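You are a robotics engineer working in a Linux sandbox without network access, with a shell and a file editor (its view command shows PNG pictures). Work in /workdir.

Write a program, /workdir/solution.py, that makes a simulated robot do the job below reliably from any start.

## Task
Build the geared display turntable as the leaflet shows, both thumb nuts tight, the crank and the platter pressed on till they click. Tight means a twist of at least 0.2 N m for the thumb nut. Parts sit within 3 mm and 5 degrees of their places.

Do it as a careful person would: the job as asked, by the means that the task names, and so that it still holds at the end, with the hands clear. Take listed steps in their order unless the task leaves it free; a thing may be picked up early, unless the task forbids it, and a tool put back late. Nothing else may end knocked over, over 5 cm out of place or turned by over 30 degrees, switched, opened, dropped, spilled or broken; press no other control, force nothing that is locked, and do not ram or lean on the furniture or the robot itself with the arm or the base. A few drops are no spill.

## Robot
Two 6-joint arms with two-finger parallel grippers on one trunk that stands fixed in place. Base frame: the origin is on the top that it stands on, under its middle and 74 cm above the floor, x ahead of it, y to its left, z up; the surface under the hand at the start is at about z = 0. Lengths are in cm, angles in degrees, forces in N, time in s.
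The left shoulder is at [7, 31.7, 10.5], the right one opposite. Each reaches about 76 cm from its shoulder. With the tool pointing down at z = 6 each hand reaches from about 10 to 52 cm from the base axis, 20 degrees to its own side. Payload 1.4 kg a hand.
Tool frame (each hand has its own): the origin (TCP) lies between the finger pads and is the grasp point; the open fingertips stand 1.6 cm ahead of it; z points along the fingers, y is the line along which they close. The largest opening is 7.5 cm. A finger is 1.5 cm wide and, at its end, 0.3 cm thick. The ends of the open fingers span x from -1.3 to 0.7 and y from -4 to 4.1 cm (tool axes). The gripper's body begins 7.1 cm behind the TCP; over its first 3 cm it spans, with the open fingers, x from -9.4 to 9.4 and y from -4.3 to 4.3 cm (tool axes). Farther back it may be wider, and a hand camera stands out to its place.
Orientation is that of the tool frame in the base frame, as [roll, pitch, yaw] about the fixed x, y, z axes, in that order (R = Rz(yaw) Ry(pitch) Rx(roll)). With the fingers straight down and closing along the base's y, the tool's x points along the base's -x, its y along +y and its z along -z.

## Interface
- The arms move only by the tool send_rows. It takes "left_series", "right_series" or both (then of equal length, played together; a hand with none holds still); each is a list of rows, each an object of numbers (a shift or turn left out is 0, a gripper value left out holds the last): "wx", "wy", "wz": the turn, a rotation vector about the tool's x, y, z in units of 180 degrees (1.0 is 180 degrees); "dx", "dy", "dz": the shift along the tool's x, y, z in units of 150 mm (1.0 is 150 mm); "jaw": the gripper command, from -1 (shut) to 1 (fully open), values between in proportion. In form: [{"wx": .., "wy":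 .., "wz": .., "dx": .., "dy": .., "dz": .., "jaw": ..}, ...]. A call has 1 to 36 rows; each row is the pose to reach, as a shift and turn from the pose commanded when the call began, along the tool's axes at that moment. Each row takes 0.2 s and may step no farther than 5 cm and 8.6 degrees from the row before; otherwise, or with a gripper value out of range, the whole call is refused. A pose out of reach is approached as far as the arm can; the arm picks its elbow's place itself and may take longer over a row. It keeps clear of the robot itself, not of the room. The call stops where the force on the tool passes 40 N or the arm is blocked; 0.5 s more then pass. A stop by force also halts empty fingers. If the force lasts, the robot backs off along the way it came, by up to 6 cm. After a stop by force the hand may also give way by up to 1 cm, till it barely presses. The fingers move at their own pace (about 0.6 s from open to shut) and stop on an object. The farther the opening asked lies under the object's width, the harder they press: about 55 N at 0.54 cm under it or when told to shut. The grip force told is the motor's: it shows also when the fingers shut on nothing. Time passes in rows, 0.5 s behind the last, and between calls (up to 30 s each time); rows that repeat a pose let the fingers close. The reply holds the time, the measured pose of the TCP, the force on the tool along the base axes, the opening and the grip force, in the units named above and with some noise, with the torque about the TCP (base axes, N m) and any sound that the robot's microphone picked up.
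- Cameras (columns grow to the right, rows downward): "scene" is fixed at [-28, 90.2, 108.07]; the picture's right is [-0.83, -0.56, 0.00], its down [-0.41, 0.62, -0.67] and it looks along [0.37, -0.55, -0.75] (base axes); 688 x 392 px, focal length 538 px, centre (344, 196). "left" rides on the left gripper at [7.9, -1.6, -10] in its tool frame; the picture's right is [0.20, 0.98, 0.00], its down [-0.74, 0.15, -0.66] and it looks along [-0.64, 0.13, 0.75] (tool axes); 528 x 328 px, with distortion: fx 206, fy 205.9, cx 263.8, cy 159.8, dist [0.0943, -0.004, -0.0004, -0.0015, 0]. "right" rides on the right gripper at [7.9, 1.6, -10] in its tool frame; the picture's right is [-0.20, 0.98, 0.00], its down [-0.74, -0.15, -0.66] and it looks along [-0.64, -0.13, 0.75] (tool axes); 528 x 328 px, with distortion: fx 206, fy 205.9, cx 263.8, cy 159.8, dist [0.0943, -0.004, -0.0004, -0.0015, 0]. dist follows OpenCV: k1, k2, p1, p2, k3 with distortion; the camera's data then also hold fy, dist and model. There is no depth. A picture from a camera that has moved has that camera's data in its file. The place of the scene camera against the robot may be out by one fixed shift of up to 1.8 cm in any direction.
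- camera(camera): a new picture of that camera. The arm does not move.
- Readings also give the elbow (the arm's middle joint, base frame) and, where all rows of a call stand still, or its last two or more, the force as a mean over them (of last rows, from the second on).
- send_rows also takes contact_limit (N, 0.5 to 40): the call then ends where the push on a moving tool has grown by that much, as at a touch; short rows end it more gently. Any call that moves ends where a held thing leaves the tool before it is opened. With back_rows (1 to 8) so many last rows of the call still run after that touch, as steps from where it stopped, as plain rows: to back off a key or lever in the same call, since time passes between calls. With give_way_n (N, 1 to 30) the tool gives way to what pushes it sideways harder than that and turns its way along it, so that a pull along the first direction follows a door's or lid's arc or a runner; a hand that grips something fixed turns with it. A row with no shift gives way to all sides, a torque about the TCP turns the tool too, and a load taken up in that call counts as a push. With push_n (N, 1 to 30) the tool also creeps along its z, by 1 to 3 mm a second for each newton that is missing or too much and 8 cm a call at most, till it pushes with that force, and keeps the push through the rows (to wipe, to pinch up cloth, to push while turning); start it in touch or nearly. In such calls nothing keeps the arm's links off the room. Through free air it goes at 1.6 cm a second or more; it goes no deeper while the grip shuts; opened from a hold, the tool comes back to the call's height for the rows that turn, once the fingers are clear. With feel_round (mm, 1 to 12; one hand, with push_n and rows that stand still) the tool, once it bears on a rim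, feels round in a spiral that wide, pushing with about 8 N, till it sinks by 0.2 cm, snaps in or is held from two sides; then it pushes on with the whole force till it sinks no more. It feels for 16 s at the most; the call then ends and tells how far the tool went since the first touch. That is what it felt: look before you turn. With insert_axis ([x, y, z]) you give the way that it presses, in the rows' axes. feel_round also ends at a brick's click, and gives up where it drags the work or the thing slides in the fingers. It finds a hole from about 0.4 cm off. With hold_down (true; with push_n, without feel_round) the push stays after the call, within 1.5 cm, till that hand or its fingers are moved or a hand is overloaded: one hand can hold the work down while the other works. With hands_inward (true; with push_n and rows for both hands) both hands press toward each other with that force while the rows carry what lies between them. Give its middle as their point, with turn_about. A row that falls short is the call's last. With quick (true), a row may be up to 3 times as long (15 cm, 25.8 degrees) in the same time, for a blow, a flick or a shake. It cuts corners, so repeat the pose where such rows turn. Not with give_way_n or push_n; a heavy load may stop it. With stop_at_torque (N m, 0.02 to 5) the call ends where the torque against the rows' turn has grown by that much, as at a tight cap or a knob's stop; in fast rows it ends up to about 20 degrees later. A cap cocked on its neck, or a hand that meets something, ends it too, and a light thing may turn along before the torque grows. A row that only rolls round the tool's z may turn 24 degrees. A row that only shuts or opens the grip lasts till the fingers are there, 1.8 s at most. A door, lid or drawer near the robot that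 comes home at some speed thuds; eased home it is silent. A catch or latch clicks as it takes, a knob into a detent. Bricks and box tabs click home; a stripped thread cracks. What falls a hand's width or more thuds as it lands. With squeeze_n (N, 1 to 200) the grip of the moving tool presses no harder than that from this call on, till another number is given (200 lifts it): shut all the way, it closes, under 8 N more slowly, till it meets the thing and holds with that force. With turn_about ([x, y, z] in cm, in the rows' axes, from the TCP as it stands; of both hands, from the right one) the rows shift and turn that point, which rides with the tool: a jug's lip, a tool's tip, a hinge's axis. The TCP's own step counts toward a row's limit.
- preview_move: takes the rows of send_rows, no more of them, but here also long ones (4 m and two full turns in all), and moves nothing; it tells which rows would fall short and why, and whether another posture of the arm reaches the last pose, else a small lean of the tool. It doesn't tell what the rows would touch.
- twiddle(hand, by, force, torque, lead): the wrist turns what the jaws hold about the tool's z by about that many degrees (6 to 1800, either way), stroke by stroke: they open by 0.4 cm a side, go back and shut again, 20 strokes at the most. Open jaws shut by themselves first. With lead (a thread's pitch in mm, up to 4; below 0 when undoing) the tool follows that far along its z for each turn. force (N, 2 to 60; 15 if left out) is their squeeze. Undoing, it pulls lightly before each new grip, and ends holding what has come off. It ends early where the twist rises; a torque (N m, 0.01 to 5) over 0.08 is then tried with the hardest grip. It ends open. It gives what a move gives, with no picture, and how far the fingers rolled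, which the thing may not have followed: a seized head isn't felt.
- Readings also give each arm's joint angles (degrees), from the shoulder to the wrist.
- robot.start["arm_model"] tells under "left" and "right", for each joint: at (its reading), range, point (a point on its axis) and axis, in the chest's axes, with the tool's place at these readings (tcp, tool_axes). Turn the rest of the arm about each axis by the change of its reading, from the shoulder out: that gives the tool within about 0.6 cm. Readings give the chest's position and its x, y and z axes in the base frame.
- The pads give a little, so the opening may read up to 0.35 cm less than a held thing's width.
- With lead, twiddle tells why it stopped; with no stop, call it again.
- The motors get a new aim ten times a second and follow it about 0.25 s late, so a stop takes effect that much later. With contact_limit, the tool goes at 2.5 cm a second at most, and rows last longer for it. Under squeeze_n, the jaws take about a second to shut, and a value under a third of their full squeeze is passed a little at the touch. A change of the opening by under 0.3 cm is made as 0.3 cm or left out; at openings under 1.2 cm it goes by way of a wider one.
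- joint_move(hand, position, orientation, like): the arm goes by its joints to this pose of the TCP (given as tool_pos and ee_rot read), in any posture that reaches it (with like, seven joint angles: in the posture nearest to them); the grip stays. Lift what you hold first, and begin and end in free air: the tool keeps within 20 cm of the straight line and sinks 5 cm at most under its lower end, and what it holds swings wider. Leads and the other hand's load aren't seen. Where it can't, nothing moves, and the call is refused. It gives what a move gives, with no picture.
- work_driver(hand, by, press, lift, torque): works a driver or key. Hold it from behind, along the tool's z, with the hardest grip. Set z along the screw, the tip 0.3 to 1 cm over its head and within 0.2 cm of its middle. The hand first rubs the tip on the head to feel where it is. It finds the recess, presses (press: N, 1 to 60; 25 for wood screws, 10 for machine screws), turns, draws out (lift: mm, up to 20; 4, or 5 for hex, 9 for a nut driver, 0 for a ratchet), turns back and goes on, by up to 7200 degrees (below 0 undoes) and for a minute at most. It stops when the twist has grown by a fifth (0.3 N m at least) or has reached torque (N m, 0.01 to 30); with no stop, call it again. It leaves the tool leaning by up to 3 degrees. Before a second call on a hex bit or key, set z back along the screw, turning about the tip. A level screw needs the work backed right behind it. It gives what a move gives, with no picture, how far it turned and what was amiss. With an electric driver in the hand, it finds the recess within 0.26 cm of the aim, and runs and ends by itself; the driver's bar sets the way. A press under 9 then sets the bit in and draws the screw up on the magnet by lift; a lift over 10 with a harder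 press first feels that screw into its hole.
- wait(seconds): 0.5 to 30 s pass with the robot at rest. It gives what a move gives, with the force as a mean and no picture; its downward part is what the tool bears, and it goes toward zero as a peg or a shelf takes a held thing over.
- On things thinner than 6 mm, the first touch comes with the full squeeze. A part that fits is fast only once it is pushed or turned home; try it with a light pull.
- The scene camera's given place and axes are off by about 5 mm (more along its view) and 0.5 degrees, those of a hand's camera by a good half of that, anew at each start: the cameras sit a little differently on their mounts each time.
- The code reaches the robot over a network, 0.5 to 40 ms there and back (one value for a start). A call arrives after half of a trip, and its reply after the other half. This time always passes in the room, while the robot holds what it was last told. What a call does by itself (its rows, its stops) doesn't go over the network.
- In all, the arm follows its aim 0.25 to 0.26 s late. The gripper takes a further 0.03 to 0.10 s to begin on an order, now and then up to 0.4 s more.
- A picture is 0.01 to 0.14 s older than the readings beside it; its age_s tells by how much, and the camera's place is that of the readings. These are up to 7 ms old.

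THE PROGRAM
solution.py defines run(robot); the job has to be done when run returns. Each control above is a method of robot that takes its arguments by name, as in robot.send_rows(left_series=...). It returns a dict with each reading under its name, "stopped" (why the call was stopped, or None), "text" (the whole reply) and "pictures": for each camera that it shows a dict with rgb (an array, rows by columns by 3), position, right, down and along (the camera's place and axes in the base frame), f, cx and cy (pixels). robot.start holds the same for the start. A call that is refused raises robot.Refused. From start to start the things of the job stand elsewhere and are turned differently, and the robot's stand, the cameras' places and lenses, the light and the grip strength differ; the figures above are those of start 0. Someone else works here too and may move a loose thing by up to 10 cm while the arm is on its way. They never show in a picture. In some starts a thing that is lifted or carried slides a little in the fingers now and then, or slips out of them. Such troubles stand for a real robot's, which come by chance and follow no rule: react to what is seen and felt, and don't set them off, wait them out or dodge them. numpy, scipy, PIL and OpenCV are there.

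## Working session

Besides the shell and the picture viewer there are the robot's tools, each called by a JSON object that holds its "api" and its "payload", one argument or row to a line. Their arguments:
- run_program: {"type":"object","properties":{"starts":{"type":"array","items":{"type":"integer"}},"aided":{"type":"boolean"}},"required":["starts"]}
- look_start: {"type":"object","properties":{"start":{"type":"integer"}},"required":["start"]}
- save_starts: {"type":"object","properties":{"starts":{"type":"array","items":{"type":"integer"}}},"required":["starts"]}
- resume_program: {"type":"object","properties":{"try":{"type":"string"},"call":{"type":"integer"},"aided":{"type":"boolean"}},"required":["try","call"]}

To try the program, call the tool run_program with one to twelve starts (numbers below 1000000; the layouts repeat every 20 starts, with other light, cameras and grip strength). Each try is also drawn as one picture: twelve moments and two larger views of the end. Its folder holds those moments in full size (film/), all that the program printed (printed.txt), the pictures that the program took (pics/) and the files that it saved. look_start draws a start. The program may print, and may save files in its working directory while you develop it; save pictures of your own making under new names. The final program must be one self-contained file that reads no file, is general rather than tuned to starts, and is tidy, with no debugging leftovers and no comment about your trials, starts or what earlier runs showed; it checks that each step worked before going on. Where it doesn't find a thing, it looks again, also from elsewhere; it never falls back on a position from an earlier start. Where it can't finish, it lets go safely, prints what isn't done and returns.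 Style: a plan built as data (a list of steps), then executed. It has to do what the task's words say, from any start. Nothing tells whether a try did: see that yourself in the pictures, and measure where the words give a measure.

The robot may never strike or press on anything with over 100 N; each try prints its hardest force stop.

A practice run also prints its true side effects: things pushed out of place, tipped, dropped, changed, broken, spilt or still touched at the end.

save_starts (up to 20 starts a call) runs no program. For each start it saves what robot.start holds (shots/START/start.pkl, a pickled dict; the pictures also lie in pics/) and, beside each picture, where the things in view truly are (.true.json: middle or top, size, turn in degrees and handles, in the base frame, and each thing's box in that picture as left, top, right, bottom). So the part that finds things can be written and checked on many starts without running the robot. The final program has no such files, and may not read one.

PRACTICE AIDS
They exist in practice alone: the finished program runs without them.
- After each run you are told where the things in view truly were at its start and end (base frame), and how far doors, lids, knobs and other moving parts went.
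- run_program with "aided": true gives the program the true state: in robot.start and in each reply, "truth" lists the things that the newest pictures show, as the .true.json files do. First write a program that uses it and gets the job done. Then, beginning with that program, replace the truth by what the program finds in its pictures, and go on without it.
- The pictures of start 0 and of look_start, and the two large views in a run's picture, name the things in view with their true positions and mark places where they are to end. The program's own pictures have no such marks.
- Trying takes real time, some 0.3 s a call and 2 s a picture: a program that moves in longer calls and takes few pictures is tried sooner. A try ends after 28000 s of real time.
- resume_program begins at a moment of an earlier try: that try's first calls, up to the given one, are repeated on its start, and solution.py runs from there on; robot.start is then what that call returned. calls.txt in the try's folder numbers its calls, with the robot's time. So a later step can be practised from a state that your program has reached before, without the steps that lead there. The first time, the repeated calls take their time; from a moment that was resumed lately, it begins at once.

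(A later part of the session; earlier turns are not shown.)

```bash
cd /workdir && cat src/e_kit.py src/f_belief.py
```

```text
# ---------------------------------------------------------------- the kit, as the leaflet draws it

RED_X, YELLOW_X, BLUE_X, STUD_X = -4.5, -0.5, 3.5, 8.8      # along the base
PLATE_TOP, FOOT_TOP, BUSH_TOP, STUD_TOP = 1.0, 1.7, 2.3, 5.6
TRAY_FLOOR = 0.5
AXLE_TOP, RED_TOP, BLUE_TOP, BRIDGE_SEAT, NUT_SEAT = 5.3, 6.1, 7.3, 4.2, 4.7
RACK_PLACES = [(x, -6.2, 0.8) for x in (-1, 3, 7)]
PEGS = [(-7.2, 4), (-0.5, 4), (7, 4), (-3.8, -1.4), (3, -1.4)]
BRIDGE_REST = (0, -7.2, 1.4)


def base_solids():
    solids = [block((-10.8, 10.8), (-4.8, 4.8), (0.3, PLATE_TOP), 'flank', top='plate', trust=(1, 0.4))]
    for x, colour in ((RED_X, 'red'), (YELLOW_X, 'yellow'), (BLUE_X, 'blue')):
        solids += [Cylinder(1.12, PLATE_TOP, PLATE_TOP + 0.01, colour, (x, 0), trust=(1, 0, 0)),
                   Cylinder(0.68, PLATE_TOP, BUSH_TOP - 0.02, 'brass', (x, 0), trust=(1, 1, 0.5)),
                   bore(0.32, BUSH_TOP - 0.02, (x, 0), 0.3)]
    corners = np.arange(6) * np.pi / 3
    for x in (-STUD_X, STUD_X):
        solids += [prism(np.c_[x + 0.97 * np.cos(corners), 0.97 * np.sin(corners)], PLATE_TOP, FOOT_TOP,
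                         'steel', 'bright', trust=(0.5, 0), step=0.25),
                   Cylinder(0.29, FOOT_TOP, STUD_TOP - 0.02, 'steel', (x, 0), trust=(0.7, 0.7, 0))]
    return solids


def tray_solids(x, y):
    walls = [((-x, x), (-y, 0.3 - y)), ((-x, x), (y - 0.3, y)), ((-x, 0.3 - x), (-y, y)), ((x - 0.3, x), (-y, y))]
    return [block((-x, x), (-y, y), (0, TRAY_FLOOR), 'tray', trust=(0, 1), step=0.7)] + \
        [block(*wall, (0, 0.9), 'tray', trust=(1, 0), step=0.7) for wall in walls]


def pinion(z0, z1, colour):
    return Wheel(14, 1.55, 1.15, (0.21, 0.40), z0, z1, 'dark ' + colour, colour)


def wheel(z0, z1, colour):
    return Wheel(26, 2.75, 2.35, (0.23, 0.38), z0, z1, 'dark ' + colour, colour, phase=0.5)


def shaft(z0, z1, colour):
    return [Cylinder(0.58, z0, z1, 'dark ' + colour, top=colour, trust=(1, 1, 0.3)), bore(0.29, z1)]


def hub(radius, z1, paint):
    return Cylinder(radius, 0, z1, paint, trust=(0.3, 0.3, 0.3))


Spot = namedtuple('Spot', 'colour height radius')


class Kind:
    """A sort of part, with its origin under its middle.

    grip is its width between the fingers and the height of their tips. spot is the disc of colour that gives it away,
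    and telltale the body that has this colour. plain is the part without what tells how it is turned.
    """

    def __init__(self, name, side, solids, grip, spot):
        self.name, self.side, self.spot = name, side, spot
        self.width, self.grasp = grip[0], UP * grip[1]
        self.body = self.telltale = Body(name, solids)
        self.plain = Body(name, [s.toothless(0.5) if isinstance(s, Wheel) else s for s in solids])
        self.wheels = [s for s in solids if isinstance(s, Wheel)]
        self.corners = np.vstack([s.corners() for s in solids])
        self.height = self.corners[:, 2].max()


AXLE = Kind('axle', 'left', [Cylinder(0.295, 0.03, 4.28, 'steel', top='bright')], (0.6, 2.6), Spot('steel', 2, 0.3))
DOUBLE_GEAR = Kind('double gear', 'left', [
    wheel(0, 0.8, 'yellow'), pinion(0.8, 1.7, 'yellow'), Cylinder(0.55, 1.7, 1.8, 'yellow', trust=(0, 0, 0)),
    bore(0.29, 1.8)], (3.05, 0.9), Spot('yellow', 0.6, 2.6))
SMALL_GEAR = Kind('small gear', 'left', [pinion(0, 0.77, 'red'), *shaft(0.77, 3.76, 'red')], (1.2, 2.0), Spot('red', 0.6, 1.4))
TALL_GEAR = Kind('tall gear', 'left', [hub(0.6, 0.95, 'dark blue'), wheel(0.95, 1.7, 'blue'), *shaft(1.7, 4.98, 'blue')],
                 (1.2, 3.0), Spot('blue', 1.4, 2.6))
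SPACER = Kind('spacer', 'left', [Cylinder(0.78, 0, 2.48, 'black', top='soot'), bore(0.32, 2.48)],
              (1.6, 1.35), Spot('black', 1.25, 0.9))
BRIDGE_HOLES = [(-STUD_X, 0.33), (YELLOW_X, 0.33), (STUD_X, 0.33), (RED_X, 0.63), (BLUE_X, 0.63)]
BRIDGE = Kind('bridge', 'right', [block((-10, 10), (-1.32, 1.32), (0, 0.5), 'sheet', top='bright', trust=(1, 0.4)),
                                  *(bore(radius, 0.5, (x, 0)) for x, radius in BRIDGE_HOLES)], (2.6, -0.15), Spot('black', 0.5, 0.6))
BRIDGE.telltale = Body('holes', [Cylinder(radius, 0.4, 0.6, 'hole', (x, 0)) for x, radius in BRIDGE_HOLES])
BRIDGE_GRASPS = [((-2.4, 0, -0.3), 0), ((-4.5, 0, -0.3), 1), ((0, 0, -0.1), 2), ((2.4, 0, -0.1), 5),
                 ((-2.4, 0, 0.1), 7)]       # each with its drawback
NUT = Kind('thumb nut', 'right', [hub(0.7, 0.55, 'brass'), Cylinder(1.27, 0.55, 1.4, 'brass', top='dark brass'),
                                  bore(0.28, 1.4, trust=0.3)],
           (2.55, 0.45), Spot('yellow', 1.0, 1.3))
CRANK = Kind('crank', 'right', [hub(0.93, 0.38, 'dark red'), Cylinder(1.78, 0.38, 1.2, 'red'),
                                Cylinder(0.4, 1.5, 2.75, 'black', (-1.2, 0))], (3.6, 0.3), Spot('red', 0.9, 1.8))
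PLATTER = Kind('platter', 'right', [
    hub(0.9, 1.0, 'white'), Cylinder(4.0, 1.0, 1.5, 'white'), Cylinder(0.69, 1.5, 3.6, 'knob', trust=(0.6, 0.6, 0))],
    (1.4, 1.9), Spot('white', 1.3, 4.0))
CRANK.plain = Body('crank', CRANK.body.solids[:2])
REVERSIBLE = (AXLE, SPACER)

BASE = [Body('base', base_solids())]
GEAR_TRAY = [Body('gear tray', tray_solids(11.07, 9.57), by_tint=True),
             Body('rack', [block((-2.42, 8.42), (-7, -5.4), (TRAY_FLOOR, 1.9), 'rack', top='bright', trust=(1, 0.5)),
                           *(bore(0.33, 1.9, at[:2], 0) for at in RACK_PLACES)]),
             Body('pegs', [Cylinder(0.22, TRAY_FLOOR, 1.8, 'rack', at, trust=(0, 0, 0)) for at in PEGS])]
PLATTER_TRAY = [Body('platter tray', tray_solids(12.07, 10.57), by_tint=True),
                Body('posts', [Cylinder(0.55, TRAY_FLOOR, 1.3, 'tray', at, trust=(0, 0, 0)) for at in ((-7, 5.5), (5.5, 4))]
                     + [block((x - 0.5, x + 0.5), (-9.1, -5.3), (TRAY_FLOOR, 1.4), 'tray', trust=(0, 0)) for x in (-6.5, 6.5)])]


# ---------------------------------------------------------------- the robot's own shape

TIPS = np.array([0.0, 0.0, 1.6])
FINGER_SECTIONS = [(1.6, 0.66, -0.41, 0.0, 0.27), (0.4, 0.70, -1.53, 0.0, 0.465), (-1.13, 0.71, -2.88, 0.08, 0.73),
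                   (-3.0, 0.73, -4.57, 0.19, 1.485), (-4.6, 0.74, -5.61, 0.2, 2.14)]   # z, two x, inner and outer y


def finger(side):
    rings = [[(near, side * inner, z), (near, side * outer, z), (far, side * outer, z), (far, side * inner, z)]
             for z, near, far, inner, outer in FINGER_SECTIONS]
    lengthwise, tip = [(i, i + 4, 1) for i in range(4)], [(i, (i + 1) % 4, 1) for i in range(4)]
    solids = [Hull(a + b, 'finger', edges=lengthwise + (tip if k == 0 else []), step=0.15)
              for k, (a, b) in enumerate(zip(rings, rings[1:]))]
    return Body('finger %d' % side, solids + [block((-6.5, 0.9), sorted((0, side * 2.9)), (-7, -4.6), 'finger', trust=(0, 0))])


def finger_points():
    z, near, far, _, outer = np.array(FINGER_SECTIONS[::-1] + [(1.6, 0.66, -0.41, 0.0, 0.27)]).T
    points = []
    for level in (1.6, 1.1, 0.5, -0.2, -1.1, -2, -3, -4.6):
        a, b, y = (np.interp(level, z, v) for v in (near, far, outer))
        points += [(x, y, level) for x in np.linspace(a, b, int((a - b) / 0.8) + 2)] + [(a, 0, level), (b, 0, level)]
    return np.array(points)


FINGERS = {side: finger(side) for side in (-1, 1)}
FINGER_POINTS = finger_points()
PALM = Body('palm', [block((-9.4, 0.9), (-6.5, 6.5), (-11, -6.3), 'finger', trust=(0, 0)),
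                     block((-8, -1), (-3.5, 3.5), (-24, -11), 'finger', trust=(0, 0))])
HAND_BALLS = np.array([(x, y, -8.6, 2.0) for x in (-7.4, -4.2, -1) for y in (-3.6, 0, 3.6)]
                      + [(x, y, -11, 2.6) for x in (3, 7.3) for y in (-1.4, 1.4)]
                      + [(-4.5, 0, -13, 3.8), (6.5, 0, -13.5, 3.2)])      # x, y, z and radius in the tool's frame
MAST = Body('mast', [Cylinder(5.5, 0, 7, 'unknown', trust=(0, 0, 0)), Cylinder(3, 7, 150, 'unknown', trust=(0, 0, 0))])


def hand_bodies(T, width):
    return [FINGERS[side].at(T @ pose((0, side * width / 2, 0))) for side in (-1, 1)] + [PALM.at(T)]


# ---------------------------------------------------------------- where things truly are

class Belief:
    """Kalman filter over what the arms' readings miss and where the base and trays stand."""

    def __init__(self):
        self.x, self.P = np.zeros(0), np.zeros((0, 0))

    def add(self, mean, deviation):
        mean, deviation = np.broadcast_arrays(mean, deviation)
        self.x, self.P = np.r_[self.x, mean], block_diag(self.P, np.diag(deviation ** 2.0))
        return slice(len(self.x) - len(mean), len(self.x))

    def reset(self, where, mean, covariance):
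        self.x[where], self.P[where], self.P[:, where] = mean, 0, 0
        self.P[where, where] = covariance

    def loosen(self, where, deviation):
        self.P[where, where] += np.diag(np.square(deviation))

    def fade(self, where, keep, deviation):
        self.x[where] *= keep
        self.P[where] *= keep[:, None]
        self.P[:, where] *= keep
        self.loosen(where, deviation * np.sqrt(1 - keep ** 2))

    def update(self, observe, noise):
        """observe() gives the miss of a measurement and its slope at the present state."""
        prior = self.x.copy()
        for _ in range(3):
            miss, H = observe()
            gain = self.P @ H.T @ np.linalg.inv(H @ self.P @ H.T + noise)
            self.x[:] = prior + gain @ (miss + H @ (self.x - prior))
        rest = np.eye(len(prior)) - gain @ H
        self.P = rest @ self.P @ rest.T + gain @ noise @ gain.T


class Fixture:
    """The base or a tray: it stands level on the table."""

    def __init__(self, belief, bodies):
        self.belief, self.shapes, self.name = belief, bodies, bodies[0].name
        self.size = bodies[0].solids[0].corners().max(0)[:2]
        self.state, self.known, self.in_sight = belief.add(0.0, np.ones(3)), False, True

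    @property
    def T(self):
        x, y, yaw = self.belief.x[self.state]
        return pose((x, y, 0), yawed(yaw))

    def bodies(self):
        return [shape.at(self.T) for shape in self.shapes]

    def beyond(self, points):
        """How far points lie outside its outline."""
        own = (np.asarray(points)[..., :2] - self.T[:2, 3]) @ self.T[:2, :2]
        return (abs(own) - self.size).max(-1)

    def may_have_moved(self, shift, degrees):
        self.belief.loosen(self.state, (shift, shift, degrees))


class Part:
    """A loose part; it rides on a fixture or in a hand. amends is what the latest pictures add to the hand's pose."""

    def __init__(self, name, kind):
        self.name, self.kind, self.carrier = name, kind, None
        self.local, self.amends, self.fitted, self.grip = np.eye(4), np.eye(4), False, None
        self.grasped, self.share = np.eye(4), 0.0       # how it last surely lay in the fingers, and how well that fitted
        self.posts, self.sightings = [], []             # from where it has been watched, and where it was thought to have fallen
        self.turns = 0.0

    @property
    def T(self):
        return self.amends @ self.carrier.T @ self.local if self.carrier else self.local

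    def put(self, T, carrier=None):
        self.carrier = carrier or self.carrier
        self.local, self.amends = inverse(self.carrier.T) @ T, np.eye(4)

    def lose(self):
        """From now on its pose only tells where it was last known to be."""
        self.local, self.carrier, self.fitted, self.turns = self.T, None, False, 0.0

    def body(self, T=None):
        return self.kind.body.at(self.T if T is None else T, self.name)


class Hand(Arm):
    """An arm in true coordinates: its readings are corrected by the belief."""

    PLAY = 0.12         # degrees that a joint lies off for no known reason
    LOAD = (-4, 0, -14)

    def __init__(self, link, side, belief):
        self.belief, self.flank, self.way_back = belief, np.zeros(6), []
        super().__init__(link, side)
        self.lens = View(link.reading['pictures'][side])
        self.told_mount = inverse(self.chain.tool(self.q)) @ self.lens.told
        self.offsets = belief.add(0.0, np.array([1.6, 1.5, 1.5, 2.2, 2.2, 2.5]))
        self.sag = belief.add(np.array([0, 0.4, 0.6, 0.2, 0.2, 0]), np.array([0.01, 0.4, 0.6, 0.4, 0.3, 0.01]))
        self.backlash = belief.add(np.array([0.14, 0, 0, 0.05, 0.05, 0.08]), np.array([0.06, 0.04, 0.04, 0.1, 0.1, 0.1]))
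        self.play = belief.add(0.0, np.full(6, self.PLAY))
        self.mounting = belief.add(0.0, np.r_[[0.3] * 3, [0.3 * DEG] * 3])
        self.pictured, self.gains = self.q.copy(), np.ones(3)

    def read(self):
        before = self.q
        super().read()
        self.flank = np.clip(self.flank + (self.q - before) / 0.15, -1, 1)

    def holds(self, kind):
        return -0.6 < self.width - kind.width < 0.3

    def lever(self, q):
        return -self.chain.jacobian(q, self.LOAD)[1][2] / DEG / 30

    def true_joints(self, q):
        x = self.belief.x
        return q + x[self.offsets] + x[self.sag] * self.lever(q) - x[self.backlash] * self.flank + x[self.play]

    def tool(self, q):
        return self.chain.tool(self.true_joints(q))

    def room(self, q):
        """Degrees left to the nearest joint limit, as read or in truth."""
        return min(self.chain.room(q), self.chain.room(self.true_joints(q)))

    @property
    def T(self):
        return self.tool(self.q)

    @property
    def mount(self):
        return nudged(self.told_mount, self.belief.x[self.mounting])

    def joints_for(self, T, near=None):
        """The readings at which the tool is truly at T, or None."""
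        if near is None:
            out = bearing(T[:3, 3] - 4.5 * T[:3, 0] - 18 * T[:3, 2] - self.shoulder)
            sign = np.sign(self.chain.axes[0, 2])
            near = np.array([sign * out, 25, 74, 75, 90, sign * wrapped(out - bearing(T[:3, 1]) + 90)])
        true = self.chain.solve(T, near)
        if true is None:
            return None
        q = 2 * true - self.true_joints(true)
        return q + true - self.true_joints(q)

    def camera(self, fixture):
        """The camera's pose, and its twist against a fixture per unit of each state."""
        T, J = self.chain.jacobian(self.true_joints(self.q), self.mount[:3, 3])
        camera, H = T @ self.mount, np.zeros((6, len(self.belief.x)))
        H[:, self.offsets] = H[:, self.play] = J
        H[:, self.sag], H[:, self.backlash] = J * self.lever(self.q), -J * self.flank
        H[:, self.mounting] = np.kron(np.eye(2), T[:3, :3])
        H[:, fixture.state] = -np.c_[np.eye(6)[:, :2], np.r_[np.cross(UP, camera[:3, 3] - fixture.T[:3, 3]), UP] * DEG]
        return camera, H

    def picture(self):
        view = View(self.link.call('camera', camera=self.side)['pictures'][self.side])
        moved = abs(self.q - self.pictured)
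        self.belief.fade(self.play, 0.98 * np.exp(-moved / 3 - moved.max() / 15), self.PLAY)
        self.pictured = self.q.copy()
        view.T, view.hand, view.width = self.T @ self.mount, self, self.width
        view.balance(self.gains)
        return view

    def shell(self, *postures):
        """The whole arm in these postures: as it truly is, and as the robot's own guard takes it to be."""
        return [np.vstack([np.vstack([b.fingers[::5] + (0, 0, 0, 0.4), *b[1:]])
                           for b in (self.balls(q, [FULL_OPENING], told) for q in postures)]) for told in (False, True)]

    def keeps_off(self, q, shell):
        """The room, beyond what is needed, between this arm and the other's shell."""
        return min(apart(own, other) - need for own, other, need in zip(self.shell(q), shell, (1.5, 4.8)))

    def balls(self, q, widths, told=False):
        """Balls (x, y, z, radius) that cover the fingers at these openings, the hand, the wrist and the arm."""
        T, joints, _ = self.chain.links(q if told else self.true_joints(q))
        fingers = np.vstack([(FINGER_POINTS + (0, width / 2, 0)) * (1, side, 1) for side in (-1, 1) for width in widths])
        foot = np.r_[joints[0, :2], 4]

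        def along(a, b, radius):
            return np.c_[np.linspace(a, b, int(norm(b - a) / 4) + 2), np.full(int(norm(b - a) / 4) + 2, radius)]

        return Balls(np.c_[apply(T, fingers), np.zeros(len(fingers))], np.c_[apply(T, HAND_BALLS[:, :3]), HAND_BALLS[:, 3]],
                     np.vstack([along(joints[3], joints[4], 4), along(joints[4], joints[5], 4), along(joints[2], joints[3], 4.5)]),
                     np.vstack([along(foot, joints[1], 4.5), along(joints[1], joints[2], 3.3)]))


Balls = namedtuple('Balls', 'fingers hand forearm upper_arm')


def apart(a, b):
    return (norm(a[:, None, :3] - b[:, :3]) - a[:, 3:] - b[:, 3]).min()
```

```bash
cd /workdir && cat src/g_motion.py src/h_tracing.py
```

```text
# ---------------------------------------------------------------- moving about

SAFE_HEIGHT = 13.5


def attitude(heading, pitch=0.0):
    """Fingers down, the camera looking toward heading; pitch swings the fingers that way too."""
    return yawed(heading) @ turn((0, -pitch * DEG, 0)) @ DOWN


def raised(T, height=SAFE_HEIGHT):
    return shifted(T, UP * max(0.0, height - T[2, 3]))


class Table:
    """The two hands and all that is known to stand around them."""

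    def __init__(self, robot):
        self.link, self.belief = Link(robot), Belief()
        self.hands = {side: Hand(self.link, side, self.belief) for side in ('left', 'right')}
        self.base = Fixture(self.belief, BASE)
        self.trays = {'left': Fixture(self.belief, GEAR_TRAY), 'right': Fixture(self.belief, PLATTER_TRAY)}
        self.fixtures = [*self.trays.values(), self.base]
        self.parts = []

    def other(self, hand):
        return self.hands['left' if hand.side == 'right' else 'right']

    def standing(self, but=None):
        """The bodies of everything on the table."""
        return [body for fixture in self.fixtures if fixture.known for body in fixture.bodies()] + \
            [part.body() for part in self.parts if isinstance(part.carrier, Fixture) and part is not but]

    def leaflet(self):
        """The leaflet leans back somewhere behind the trays; this is the nearest that it can be."""
        edges = [apply(f.T, f.shapes[0].solids[0].corners())[:, 0].max() for f in self.fixtures if f.known]
        return max(edges + [39.0]) + 1.5

    def surroundings(self, hand, but=None):
        """A function that tells how far the fingers, and the rest of the arm, stay clear at given joints."""
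        things, wall = self.standing(but) + [MAST], self.leaflet()

        def clearance(q, *widths):
            balls = hand.balls(q, widths)
            near = np.vstack([balls.fingers, balls.hand, balls.forearm])
            room = near[:, 2].copy()
            for body in things:
                if (norm(near[:, :3] - apply(body.T, body.middle)) - near[:, 3]).min() < body.reach + 2:
                    room = np.minimum(room, body.distance(near[:, :3]))
            room = np.minimum(room, (wall + 0.45 * near[:, 2] - near[:, 0]) * 0.91) - near[:, 3]
            count = len(balls.fingers)
            return room[:count].min(), min(room[count:].min(), apart(balls.hand, balls.upper_arm))

        return clearance

    def line(self, hand, T, step=2.0, start=None):
        """Joint readings along the straight way of the tool to T."""
        q = hand.q if start is None else start
        origin = hand.tool(q)
        way = gap(T, origin)
        count = int(max(norm(way[:3]) / step, norm(way[3:]) / DEG / 6)) + 1
        path = []
        for k in range(1, count + 1):
            q = hand.joints_for(nudged(origin, way * k / count), q)
            if q is None or hand.chain.room(q) < -1:
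                raise Trouble('the %s hand cannot reach there' % hand.side)
            path.append(q)
        return path

    def swing(self, hand, start, goal, step=3.0):
        """Joint readings from start to goal that never dip below the straight way's height."""
        heights = hand.tool(start)[2, 3], hand.tool(goal)[2, 3]
        length = max(norm(hand.tool(start)[:3, 3] - hand.tool(goal)[:3, 3]) / step, abs(goal - start).max() / 6.5)
        path = []
        for share in np.linspace(0, 1, int(length * 1.3) + 3)[1:]:
            share -= 0.3 * np.sin(2 * np.pi * share) / (2 * np.pi)
            q = start + (goal - start) * share
            T, height = hand.tool(q), np.interp(share, (0, 1), heights)
            higher = hand.joints_for(raised(T, height), q) if T[2, 3] < height - 0.3 else q
            path.append(q if higher is None else higher)
        return path

    def above(self, hand, T, near=None, insist=False):
        """Joint readings at a safe height over T, or None; the fingers swing outward if the arm is short."""
        axis = unit(np.cross(T[:3, 3] - hand.shoulder, UP))
        for swing, need in ((0, 4), (7, 4), (14, 4), (21, 2), (0, 0), (10, 0)):
            q = hand.joints_for(nudged(raised(T), np.r_[0, 0, 0, axis * swing * DEG]), near)
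            if q is not None and hand.room(q) > need:
                return q
        if insist:
            raise Trouble('the %s hand cannot get above there' % hand.side)
        return None

    def lift_off(self, hand):
        """Joint readings that take the hand up to a safe height."""
        if hand.T[2, 3] > SAFE_HEIGHT - 0.5:
            return [hand.q]
        return self.line(hand, hand.tool(self.above(hand, hand.T, hand.q, insist=True)))

    def route(self, hand, T):
        """Up, across and down again to T."""
        up, goal = self.lift_off(hand), self.above(hand, T, insist=True)
        return up + self.swing(hand, up[-1], goal) + self.line(hand, T, start=goal)

    @staticmethod
    def move(hand, path, **options):
        hand.must(hand.follow(path, **options))

    def rise(self, hand, height, **options):
        self.move(hand, self.line(hand, shifted(hand.T, UP * height), min(0.7, height / 2)), **options)

    def withdraw(self):
        """A hand that was posted close to the other one goes back the way it came."""
        for hand in self.hands.values():
            way, hand.way_back = hand.way_back, []
            if way:
                self.move(hand, way)

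    def ready(self, hand):
        self.withdraw()
        if hand.astray:
            self.move(hand, self.lift_off(hand))
            hand.find_aim()

    def go(self, hand, T, **options):
        """Takes the hand to T; the other one makes way first if it has to."""
        self.ready(hand)
        way, other = self.route(hand, T), self.other(hand)
        shell = other.shell(other.q)
        if min(hand.keeps_off(q, shell) for q in way) < 1:
            self.park(other)
        self.move(hand, way, **options)

    def park(self, hand):
        self.ready(hand)
        side = np.sign(hand.shoulder[1])
        T = pose((25, 43 * side, SAFE_HEIGHT), attitude(33 * side, 12))
        if norm(gap(T, hand.T)) > 3:
            self.move(hand, self.route(hand, T))


# ---------------------------------------------------------------- looking for what has moved or fallen

def flipped(part, T):
    return T @ pose(UP * part.kind.height, turn((np.pi, 0, 0)))


class Tracing(Eyes):
    """Finds things again after they were moved or dropped."""

    def standing_out(self, kind, view):
        """Per pixel: above 0 where it differs from its surroundings as the part would, 0 where known things explain that."""
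        usual = cv2.medianBlur(view.rgb.clip(0, 255).astype(np.uint8), 2 * int(24 * kind.spot.radius) + 1)
        odd = likeness(kind.spot.colour, view.rgb) * np.clip(norm(view.rgb - usual) / 40, 0, 1)
        pixels = np.stack(np.meshgrid(*[np.arange(0.5, n, 2) for n in view.size]), -1)
        rays, ground = view.rays(pixels), view.on_plane(pixels, 0)
        depth, paint, owner = cast(self.standing() + view.hands, view.eye, rays)
        height = np.where(owner < 0, 0, view.eye[2] + rays[:, 2] * np.minimum(depth, 999))
        relief = (height + paint).reshape(pixels.shape[:2]).astype(np.float32)
        plain = cv2.morphologyEx(relief, cv2.MORPH_GRADIENT, np.ones((3, 3))) < 0.1
        plain &= ((height < 2) & (ground[:, 0] > 9) & (ground[:, 0] < self.leaflet() + 3)).reshape(plain.shape)
        return ((odd - 0.3) * cv2.resize(plain.astype(np.float32), odd.shape[::-1])).astype(np.float32)

    def tumbles(self, kind, views, last):
        """The poses near the last known one, standing or lying, in which a part best covers what stands out, with their scores."""
        random, middle = np.random.default_rng(0), kind.body.middle
        corners, maps = kind.corners - middle, [self.standing_out(kind, view) for view in views]
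        points = random.uniform(corners.min(0) - 0.9, corners.max(0) + 0.9, (20000, 3))
        depth = kind.telltale.distance(points + middle)
        points = np.vstack([points[depth < 0][:40], points[(depth > 0.4) & (depth < 0.9)][:40]])

        def resting_height(at, R):
            return self.floor_at(at) - (R.as_matrix()[:, 2] @ corners.T).min(1)

        def score(at, R, step=1):
            world = np.einsum('nij,kj->nki', R.as_matrix(), points[::step]) + at[:, None]
            inside, outside = np.split(np.mean([sample(m, v.project(world)) * v.sees(at)[:, None] for m, v in zip(maps, views)], 0), 2, 1)
            afloat = at[:, 2] - resting_height(at, R)
            return inside.mean(1) - outside.clip(0).mean(1) - (-0.35 - afloat).clip(0) - 0.03 * at[:, 2]

        n = 40000
        tilts = random.normal(0, min(0.2, 0.7 / kind.body.reach), n) + 90 * DEG * (random.random(n) < 0.6) * (kind.height > kind.spot.radius)
        R = Rotation.from_rotvec(unit(random.normal(size=(n, 3)) * (1, 1, 0)) * tilts[:, None]) * \
            Rotation.from_rotvec(np.outer(random.normal(bearing(last[:3, 0]), 15, n), UP), degrees=True)
        at = last[:3, 3] + random.normal(0, 6, (n, 3))
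        at[:, 2] = resting_height(at, R) + random.exponential(0.5, n)
        value = score(at, R, 4)
        for spread, count, room in ((0.5, 200, 0.6), (0.35, 80, 0.8), (0.25, 40, 1), (0.15, 20, 1), (0.1, 16, 1), (0.06, 12, 1)):
            best = np.repeat(leaders(at, value, room, count), 40)
            steps = random.normal(0, spread, (2, len(best), 3)) * (np.arange(len(best)) % 40 > 0)[:, None]
            at, R = at[best] + steps[0], Rotation.from_rotvec(steps[1] * 1.3 / kind.body.reach) * R[best]
            value = score(at, R)
        return [(value[k], pose(at[k], R[k].as_matrix()) @ pose(-middle)) for k in leaders(at, value, 1, 5)]

    def nearest(self, point):
        return min(self.fixtures, key=lambda fixture: fixture.beyond(point))

    def study(self, hand, target, swings=(0, 50, -50)):
        """Pictures of target from several sides; a fixture that should be there but is in none of them is found anew."""
        fixture = self.nearest(target)
        self.park(self.other(hand))
        views = [self.look(hand, fixture) for _ in self.visit(hand, np.r_[target[:2], 1], swings)]
        fixture.in_sight = any(view.anchor for view in views)
        if views and not fixture.in_sight and fixture.beyond(target) < 0:
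            views, fixture.in_sight = self.find_fixture(hand, fixture, views), True
        return views

    def recognise(self, part, views, near):
        """The pose of a part that these pictures show near a pose, standing or fallen; or None."""
        kind, guesses = part.kind, self.standing_guesses(part, views, near[:3, 3])
        fallen = sorted([(score - 0.1 * sum(norm(apply(T, kind.body.middle) - p) < 1.5 for p in part.sightings), T)
                         for score, T in self.tumbles(kind, views, near)], key=lambda option: -option[0])
        fits = [self.fit_part(part, views, T, spread_of(0.3, 7, lever=-T[:3, :3] @ kind.body.middle)) for _, T in fallen]
        if kind is not AXLE:
            guesses += [(fit.T, spread_of(0.15, 1.5)) for fit in fits if fit.share > 0.5]
        T = self.best_guess(part, views, guesses, 12 if kind in (AXLE, BRIDGE) else 5)
        if T is None and kind is AXLE and fallen[0][0] > 0.14:      # two parallel edges prove little by themselves
            T = fits[0].T
            part.sightings.append(apply(T, kind.body.middle))
        return T

    def search(self, part, seat):
        """Looks for a part on its seat and around where it was last known, then farther and farther afield."""
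        last = part.T
        afield = sorted(itertools.product((20, 34), range(-45, 46, 18), [0]), key=lambda p: norm(p - last[:3, 3]))
        for k, target in enumerate([last[:3, 3]] * 2 + list(np.array(afield, float))):
            hand = min(self.hands.values(), key=lambda h: norm(h.shoulder - target))
            views = self.study(hand, target, (25, -80, 80, -25) if k == 1 else (0, 50, -50))
            if not views:
                continue
            T = self.best_guess(part, views, [(self.base.T @ seat, spread_of((0.08, 0.08, 0.3), (2, 2, 1)))], 12)
            T = self.recognise(part, views, pose(target, last[:3, :3])) if T is None else T
            if T is not None:
                part.put(flipped(part, T) if part.kind in REVERSIBLE and lean(T) > 90 else T, self.nearest(T[:3, 3]))
                return
        raise Trouble('the %s is nowhere to be seen' % part.name)
```

```bash
cd /workdir && cat src/h_seeing.py
```

```text
# ---------------------------------------------------------------- finding things

CELL = 0.5
GROUND = np.stack(np.meshgrid(np.arange(0, 52, CELL), np.arange(-56, 62, CELL), [0.8], indexing='ij'), -1)[:, :, 0]
WOOD = COLOUR[PAINT['wood']]


def from_above(view):
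    """The table's colours on the ground grid, and how much each cell's is worth."""
    points = GROUND.reshape(-1, 3)
    seen = view.shows(points).reshape(GROUND.shape[:2])
    seen = cv2.erode(seen.astype(np.uint8), np.ones((5, 5)), borderValue=1)
    return sample(view.rgb, view.project(GROUND)), seen * np.clip((55 - norm(GROUND - view.eye)) / 25, 0, 1) ** 2


def white_balance(views):
    """Gains that give the table, which fills most of the pictures, its usual hue."""
    colours = np.vstack([rgb[(worth > 0.3) & (GROUND[..., 0] < 42)] for rgb, worth in map(from_above, views)])
    colours = colours[(colours.max(1) < 245) & (colours.max(1) > 70)]
    warmth = colours[:, 0] / colours[:, 2].clip(1)
    wood = colours[warmth > np.percentile(warmth, 40)]
    gains = np.median(WOOD / wood.clip(1) * (wood.sum(1) / WOOD.sum())[:, None], 0)
    return gains / gains.mean()


def ground_map(views):
    """Per cell: how unlike wood it is, how dark, how red and how blue; and how well it was seen."""
    total, weight = 0, 0
    for rgb, worth in map(from_above, views):
        if not worth.any():
            continue
        hue, light = tint(rgb), rgb.sum(-1)
        warmth = hue[..., 0] - hue[..., 2]
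        burnt = np.clip((rgb.max(-1) - 235) / 20, 0, 1)
        unlike = np.clip((np.maximum(72 - 45 * burnt - warmth, warmth - 170)) / 40, 0, 1)
        woody = (worth * (1 - unlike) + 1e-4).astype(np.float32)
        usual = cv2.GaussianBlur(light * woody, (0, 0), 12) / cv2.GaussianBlur(woody, (0, 0), 12)
        marks = [unlike, np.clip((0.8 - light / usual) / 0.25, 0, 1) * unlike,
                 np.clip((hue[..., 0] - hue[..., 1] - 90) / 90, 0, 1), np.clip((-warmth - 70) / 90, 0, 1)]
        total, weight = total + np.stack(marks, -1) * worth[..., None], weight + worth
    return (total / (weight[..., None] + 1e-6)).astype(np.float32), np.clip(weight * 4, 0, 1).astype(np.float32)


def ground_places(marks, seen, fixture, allowed, count=2):
    """The likeliest (x, y, yaw) of a fixture on the ground map."""
    offsets = np.stack(np.meshgrid(*[np.arange(-17, 17.1, CELL)] * 2, [0], indexing='ij'), -1)[:, :, 0]
    is_base, found = fixture.name == 'base', []

    def mean(image, mask):
        return cv2.filter2D(image * seen, -1, (mask / mask.sum()).astype(np.float32), borderType=cv2.BORDER_CONSTANT)

    for yaw in np.arange(0, 360 if is_base else 180, 4):
        own = (offsets @ yawed(yaw))[..., :2]
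        out = (abs(own) - fixture.size).max(-1)
        inside, rim, outside = out < -0.4, (out < -0.4) & (out > -2.5), (out > 0.4) & (out < 2)
        if is_base:
            score = mean(marks[..., 1] - 0.3, rim) + mean(0.6 - marks[..., 1], outside) + mean(marks[..., 0] - 0.5, inside)
            for x, k in ((RED_X, 2), (BLUE_X, 3)):
                score += np.clip(mean(marks[..., k] - marks[..., 5 - k], norm(own - (x, 0)) < 1.7), -0.1, 0.1)
        else:
            light = marks[..., 0] - marks[..., 1] * (1 - marks[..., 2] - marks[..., 3])
            score = mean(light - 0.5, rim) + mean(0.5 - light, outside) + mean(light - 0.5, inside)
        score[~allowed] = -9
        k = np.unravel_index(score.argmax(), score.shape)
        found.append((score[k], np.r_[GROUND[k][:2], yaw]))
    places = []
    for score, place in sorted(found, key=lambda f: -f[0]):
        if all(norm(place[:2] - p[:2]) > 4 or abs(wrapped(place[2] - p[2], 360 if is_base else 180)) > 25 for _, p in places):
            places.append((score, place))
    return places[:count]


def likeness(colour, rgb):
    """0 to 1: how much each pixel looks like a paint."""
    hue, light = tint(rgb), rgb.sum(-1)
    red, warmth = hue[..., 0] - hue[..., 1], hue[..., 0] - hue[..., 2]
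    usual = np.median(light)
    measure = {'red': (red - 100) / 90, 'blue': (-warmth - 70) / 90,
               'yellow': np.minimum(hue[..., 1] - hue[..., 2] - 85, 170 - red) / 60,
               'black': np.minimum((0.5 - light / usual) / 0.15, (90 - abs(warmth)) / 40),
               'steel': cv2.erode(np.minimum((light / usual - 0.3) / 0.15, (130 - abs(warmth - 25)) / 40), np.ones((3, 3))),
               'white': (light / usual - 0.6) * np.clip((130 - abs(warmth)) / 70, 0, 1)}
    return np.clip(measure[colour], 0, 1)


def spots(spot, views, around, floor, count=6):
    """Places within 24 cm of around where the pictures agree on a disc of that colour and size, the best first."""
    steps = np.arange(-24, 24.1, 0.25)
    grid = np.stack(np.meshgrid(around[0] + steps, around[1] + steps, [floor + spot.height], indexing='ij'), -1)[:, :, 0]
    radius = np.hypot(*np.meshgrid(*[np.arange(-20, 21) * 0.25] * 2))
    inside = (radius < spot.radius - 0.1) & (radius > spot.radius - 1.3)
    outside = (radius > spot.radius + 0.15) & (radius < spot.radius + 0.8)
    kernel = (inside / inside.sum() - outside / outside.sum()).astype(np.float32)
    total, weight = 0, 0.15
    for view in views:
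        coarse = view.shows(grid[::4, ::4].reshape(-1, 3)).reshape(grid[::4, ::4].shape[:2])
        seen = cv2.resize(cv2.erode(coarse.astype(np.float32), np.ones((2, 2))), grid.shape[1::-1])
        like = sample(likeness(spot.colour, view.rgb).astype(np.float32), view.project(grid))
        worth = seen * np.minimum(1, 25 / norm(grid - view.eye)) ** 2
        total, weight = total + like * worth, weight + worth
    score = cv2.filter2D((total / weight).astype(np.float32), -1, kernel)
    peaks = np.argwhere((score == cv2.dilate(score, np.ones((7, 7)))) & (score > 0.04))
    return [grid[i, j, :2] for i, j in sorted(peaks, key=lambda k: -score[tuple(k)])[:count]]


def turned_to_match(part, T, views, around):
    """T turned about its z so that the part's teeth, or its handle, lie as the pictures show them."""
    kind = part.kind
    if kind is CRANK:
        turns = [T @ pose(rotation=yawed(a)) for a in range(0, 360, 10)]
        handle = kind.body.solids[-1]
        levels = [(*handle.at, z) for z in np.linspace(handle.z0 + 0.2, handle.z1 - 0.1, 4)]
        return min(turns, key=lambda U: sum((sample(v.rgb, v.project(apply(U, levels))).max(-1)).sum() for v in views))
    angles, yaws = np.arange(0, 360, 1.5) * DEG, np.arange(-90, 90, 0.25) * DEG
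    agreement = -1e-3 * abs(yaws)
    for toothed in kind.wheels:
        radius, teeth, wave = np.mean(toothed.radii), 2 * np.pi / toothed.pitch, 0
        ring = apply(T, np.c_[radius * np.cos(angles), radius * np.sin(angles), np.full(len(angles), toothed.z1 + 0.02)])
        for view in views:
            seen = view.shows(ring, around + [kind.plain.at(T)])
            if seen.sum() > 20:
                vivid = np.ptp(sample(view.rgb, view.project(ring[seen])), axis=-1)
                wave = wave + (vivid - vivid.mean()) @ np.exp(1j * teeth * (angles[seen] - toothed.first))
        agreement = agreement + np.cos(teeth * yaws - np.angle(wave)) * (wave != 0)
    return T @ pose(rotation=yawed(yaws[agreement.argmax()] / DEG))


class Eyes(Table):
    """Finds the base, the trays and the parts with the hands' cameras."""

    NOISE = np.diag(np.r_[[0.025] * 3, [0.07 * DEG] * 3] ** 2)

    def with_hands(self, view, hand):
        other, to_camera = self.other(hand), inverse(hand.mount)
        view.riding = hand_bodies(to_camera, hand.width) + \
            [part.body(to_camera @ part.local) for part in self.parts if part.carrier is hand]
        view.passing = hand_bodies(other.T, other.width) + [part.body() for part in self.parts if part.carrier is other]
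        return view

    def snap(self, hand):
        view = self.with_hands(hand.picture(), hand)
        view.anchor = None
        return view

    def marks(self, fixture):
        """What places a camera against a fixture: its own edges and those of the parts fitted to it."""
        return fixture.bodies() + [part.body() for part in self.parts if part.fitted and part.carrier is fixture]

    def look(self, hand, fixture):
        """A picture whose camera is placed by the fixture in it; view.anchor is None if that failed."""
        view = self.snap(hand)
        for search in (False, True):
            view.T, H = hand.camera(fixture)
            spread = H @ self.belief.P @ H.T + self.NOISE
            if search:
                wide = spread_of((0.8, 0.8, 0.3), (0.7, 0.7, 4), lever=view.eye - fixture.T[:3, 3])
                spread = spread + wide @ wide.T
            if self.anchor(view, fixture, np.linalg.cholesky(spread), enough=0.72 + search):
                break
        fixture.in_sight = bool(view.anchor)
        return view

    def locate(self, hand, fixture):
        """As look, where the fixture has to be seen."""
        view = self.look(hand, fixture)
        if not view.anchor:
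            raise Trouble('the %s is not where it was' % fixture.name)
        return view

    def anchor(self, view, fixture, root, enough=2.0):
        """Fits the camera to a fixture and tells the belief."""
        start = view.T
        fit = Fitter([view], self.standing(), root, marks=self.marks(fixture)).run(3, enough)
        if fit.share < 0.5 or fit.found < 22:
            view.T = start
            return False
        relative = inverse(fixture.T) @ fit.T
        noise = np.linalg.inv(fit.certainty * (1 if fixture is self.base else 0.15) + np.diag(np.r_[[1 / 20] * 3, [1.0] * 3] ** 2)) + self.NOISE

        def observe():
            camera, H = view.hand.camera(fixture)
            return gap(fixture.T @ relative, camera), H

        miss, H = observe()
        if miss @ np.linalg.solve(H @ self.belief.P @ H.T + noise, miss) > 40:
            fixture.may_have_moved(1.0, 5.0)
            self.belief.loosen(view.hand.play, np.full(6, 0.2))
        self.belief.update(observe, noise)
        H = observe()[1]
        view.anchor, view.relative, view.doubt = fixture, relative, H @ self.belief.P @ H.T + self.NOISE
        view.T = fixture.T @ relative
        return True

    def fit_mount(self, hand, views):
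        """Finds where the camera truly sits from the fingers in its pictures."""
        own = [copy.copy(view) for view in views]
        for view in own:
            view.T, view.riding, view.passing = hand.told_mount, [], []
        fingers = Body('fingers', [s.moved((0, side * views[0].width / 2, 0)) for side in (-1, 1) for s in FINGERS[side].solids])
        fit = Fitter(own, [PALM], spread_of(0.3, 0.25, lever=-hand.told_mount[:3, 3]), body=fingers).run(3)
        if fit.share > 0.5:
            self.belief.reset(hand.mounting, gap(inverse(fit.T) @ hand.told_mount, hand.told_mount),
                              np.diag(np.r_[[0.04] * 3, [0.15 * DEG] * 3] ** 2))

    def sweep(self, hand, nearer):
        """Pictures of the hand's half of the table."""
        side, views = np.sign(hand.shoulder[1]), []
        for x, y, heading in ((27, 31, 0), (25, 33, 70), (27, 39, -70), (25, 25, -80), (24, 14, -30), (24, 9, -85)):
            self.go(hand, pose((x - nearer, side * y, 16), attitude(side * heading, 5)), opening=FULL_OPENING)
            views.append(self.snap(hand))
        self.park(hand)
        return views

    def viewpoint(self, hand, target, heading, pitch, distance, pixel=(0, -0.27)):
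        """The tool's pose that puts target at a place in the picture (in focal lengths from its centre)."""
        R = attitude(heading, pitch)
        eye = np.asarray(target) - distance * R @ hand.mount[:3, :3] @ unit((*pixel, 1))
        return pose(eye - R @ hand.mount[:3, 3], R)

    def visit(self, hand, target, swings=(0, 50, -50)):
        """Takes the camera to see target from several sides; yields at each."""
        for swing in swings:
            for distance, pitch, less in itertools.product((29, 26, 23), (8, 20, 32), (1, 0.5)):
                T = self.viewpoint(hand, target, bearing(target - hand.shoulder) + swing * less, pitch, distance)
                q = hand.joints_for(T)
                if q is not None and hand.chain.room(q) > 3 and T[2, 3] > 11 and \
                        min(self.surroundings(hand)(q, FULL_OPENING)) > 2.5:
                    self.go(hand, T, opening=FULL_OPENING)
                    yield
                    break

    def settle_on(self, view, fixture, places):
        """Takes the first of some rough places for a fixture that bears a close fit."""
        start, fits = view.T, []
        for place in places:
            view.T, T = start, pose((*place[:2], 0), yawed(place[2]))
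            marks = [mark.at(T @ inverse(fixture.T) @ mark.T) for mark in self.marks(fixture)]
            fit = Fitter([view], marks, spread_of((0.7, 0.7, 1.2), 2.5, lever=view.eye - T[:3, 3]), marks=marks).run(3)
            fits.append((fit.found * fit.share, fit, place))
        _, fit, place = max(fits, key=lambda f: f[0])
        view.T = start
        if fit.share < 0.58 or fit.found < 40:
            return False
        self.belief.reset(fixture.state, place, np.diag([25.0, 25.0, 100.0]))
        view.T, fixture.known = fit.T, True
        return self.anchor(view, fixture, spread_of(0.5, 1.5), enough=0)

    def free_ground(self, fixture, side=0):
        allowed = (GROUND[..., 0] > 8) & (GROUND[..., 0] < 42) & (GROUND[..., 1] * side >= 0)
        for other in self.fixtures:
            if other.known and other is not fixture:
                allowed &= other.beyond(GROUND) > 2
        return allowed

    def find_fixture(self, hand, fixture, views):
        """Picks a fixture out of overview pictures and studies it from several sides."""
        side = 0 if fixture is self.base else hand.shoulder[1]
        allowed, fixture.known = self.free_ground(fixture, side), False
        overview = ground_map(views)
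        for _ in range(3):
            rough = ground_places(*overview, fixture, allowed)[0][1]
            studied, near = [], allowed & (norm(GROUND[..., :2] - rough[:2]) < 7)
            allowed = allowed & ~near
            for _ in self.visit(hand, np.r_[rough[:2], 1]):
                if fixture.known:
                    view = self.look(hand, fixture)
                else:
                    view = self.snap(hand)
                    places = [p for _, p in ground_places(*ground_map([view]), fixture, near)]
                    places += [p + (0, 0, 180) for p in places]
                    if fixture is self.trays['right']:      # it looks the same both ways round
                        places = [p for p in places if abs(wrapped(p[2] - bearing(fixture.T[:3, 0]))) <= 90]
                    self.settle_on(view, fixture, places)
                studied.append(view)
            if fixture.known:
                return [view for view in studied if view.anchor]
        raise Trouble('the %s was not found' % fixture.name)

    def fit_part(self, part, views, T, root, thorough=True, slip=None):
        """Fits a part to pictures; thorough also searches around T and for the way it is turned."""
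        around = self.standing(but=part)
        if thorough and (part.kind.wheels or part.kind is CRANK):
            rough = Fitter(views, around, root, body=part.kind.plain.at(T, part.name), slip=slip).run(2).T
            T = turned_to_match(part, rough, views, around)
            root = np.linalg.cholesky(root @ root.T + np.diag([0, 0, 0, 0, 0, (3 * DEG) ** 2]))
            return Fitter(views, around, root, body=part.body(T), slip=slip).run(0)
        return Fitter(views, around, root, body=part.body(T), slip=slip).run(3, 2.0 if thorough else 0.6)

    def floor_at(self, points):
        on_tray = np.any([tray.beyond(points) < -0.2 for tray in self.trays.values()], 0)
        return np.where(on_tray, TRAY_FLOOR, PLATE_TOP * (self.base.beyond(points) < -0.2))

    def standing_guesses(self, part, views, around):
        """Where a part may be standing, each with the spread of that guess."""
        tray = self.trays[part.kind.side]
        if part.kind is BRIDGE:
            root = spread_of((0.25, 0.2, 0.1), (0.5, 0.3, 0.7), tray.T[:3, :3])
            return [(tray.T @ pose(rotation=yawed(a)) @ pose(BRIDGE_REST, yawed(b)), root) for a in (0, 180) for b in (0, 180)]
        taken = [other.T[:2, 3] for other in self.parts if other is not part and isinstance(other.carrier, Fixture)]
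        if part.kind is AXLE:
            places = [T for T in (tray.T @ pose(at) for at in RACK_PLACES) if all(norm(T[:2, 3] - q) > 1 for q in taken)]
            return [(T, spread_of(0.08, 1)) for T in places]
        places = [p for p in spots(part.kind.spot, views, around, TRAY_FLOOR, 8)
                  if all(norm(p - q) > 1.3 for q in taken) and p[0] < self.leaflet() + 6 and self.base.beyond(p) > -3]
        return [(pose((*p, self.floor_at(p))), spread_of((0.35, 0.35, 0.12), (3, 3, 0.5))) for p in places[:4]]

    def best_guess(self, part, views, guesses, least, enough=np.inf):
        """The pose, fitted from one of the guesses, that the pictures bear out best; None if they bear out none."""
        best, most = None, least
        for T, root in guesses:
            fits = [self.fit_part(part, [view], T, root) for view in views]
            worth = sum(max(0, fit.share - 0.5) * min(fit.found, 45) for fit in fits)
            if worth > most:
                best, most = max(fits, key=lambda fit: (fit.share - 0.4) * min(fit.found, 45)).T, worth
            if most > enough:
                break
        return best

    def survey(self, nearer):
        """Finds the base, the trays and the parts; nearer shifts the viewpoints toward the robot."""
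        for part in self.parts:
            part.lose()
        for hand in self.hands.values():
            self.park(hand)
        sweeps = {side: self.sweep(hand, nearer) for side, hand in self.hands.items()}
        for side, hand in self.hands.items():
            hand.gains = hand.gains * white_balance(sweeps[side])
            for view in sweeps[side]:
                view.balance(hand.gains)
            self.fit_mount(hand, sweeps[side][::2])
        for side, hand in self.hands.items():
            if self.base.known:
                for _ in self.visit(hand, self.base.T[:3, 3] + UP):
                    self.look(hand, self.base)
            else:
                self.find_fixture(hand, self.base, sweeps['left'] + sweeps['right'])
            studied = self.find_fixture(hand, self.trays[side], sweeps[side])
            self.park(hand)
            for view in studied:
                view.T = view.anchor.T @ view.relative
            for part in self.parts:
                if part.kind.side == side and part.kind is not AXLE:
                    guesses = self.standing_guesses(part, studied, self.trays[side].T[:3, 3])
                    T = self.best_guess(part, studied, guesses, 4, np.inf if part.kind is BRIDGE else 14)
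                    if T is None:
                        part.local = self.trays[side].T
                    else:
                        part.put(T, self.trays[side])
        if any(part.kind is BRIDGE and part.carrier and part.local[1, 3] > 0 for part in self.parts):
            self.belief.x[self.trays['right'].state][2] += 180
            for part in self.parts:
                if part.carrier is self.trays['right']:
                    part.local = pose(rotation=yawed(180)) @ part.local
        for part, place in zip([p for p in self.parts if p.kind is AXLE], RACK_PLACES):
            part.carrier, part.local = self.trays['left'], pose(place)
```

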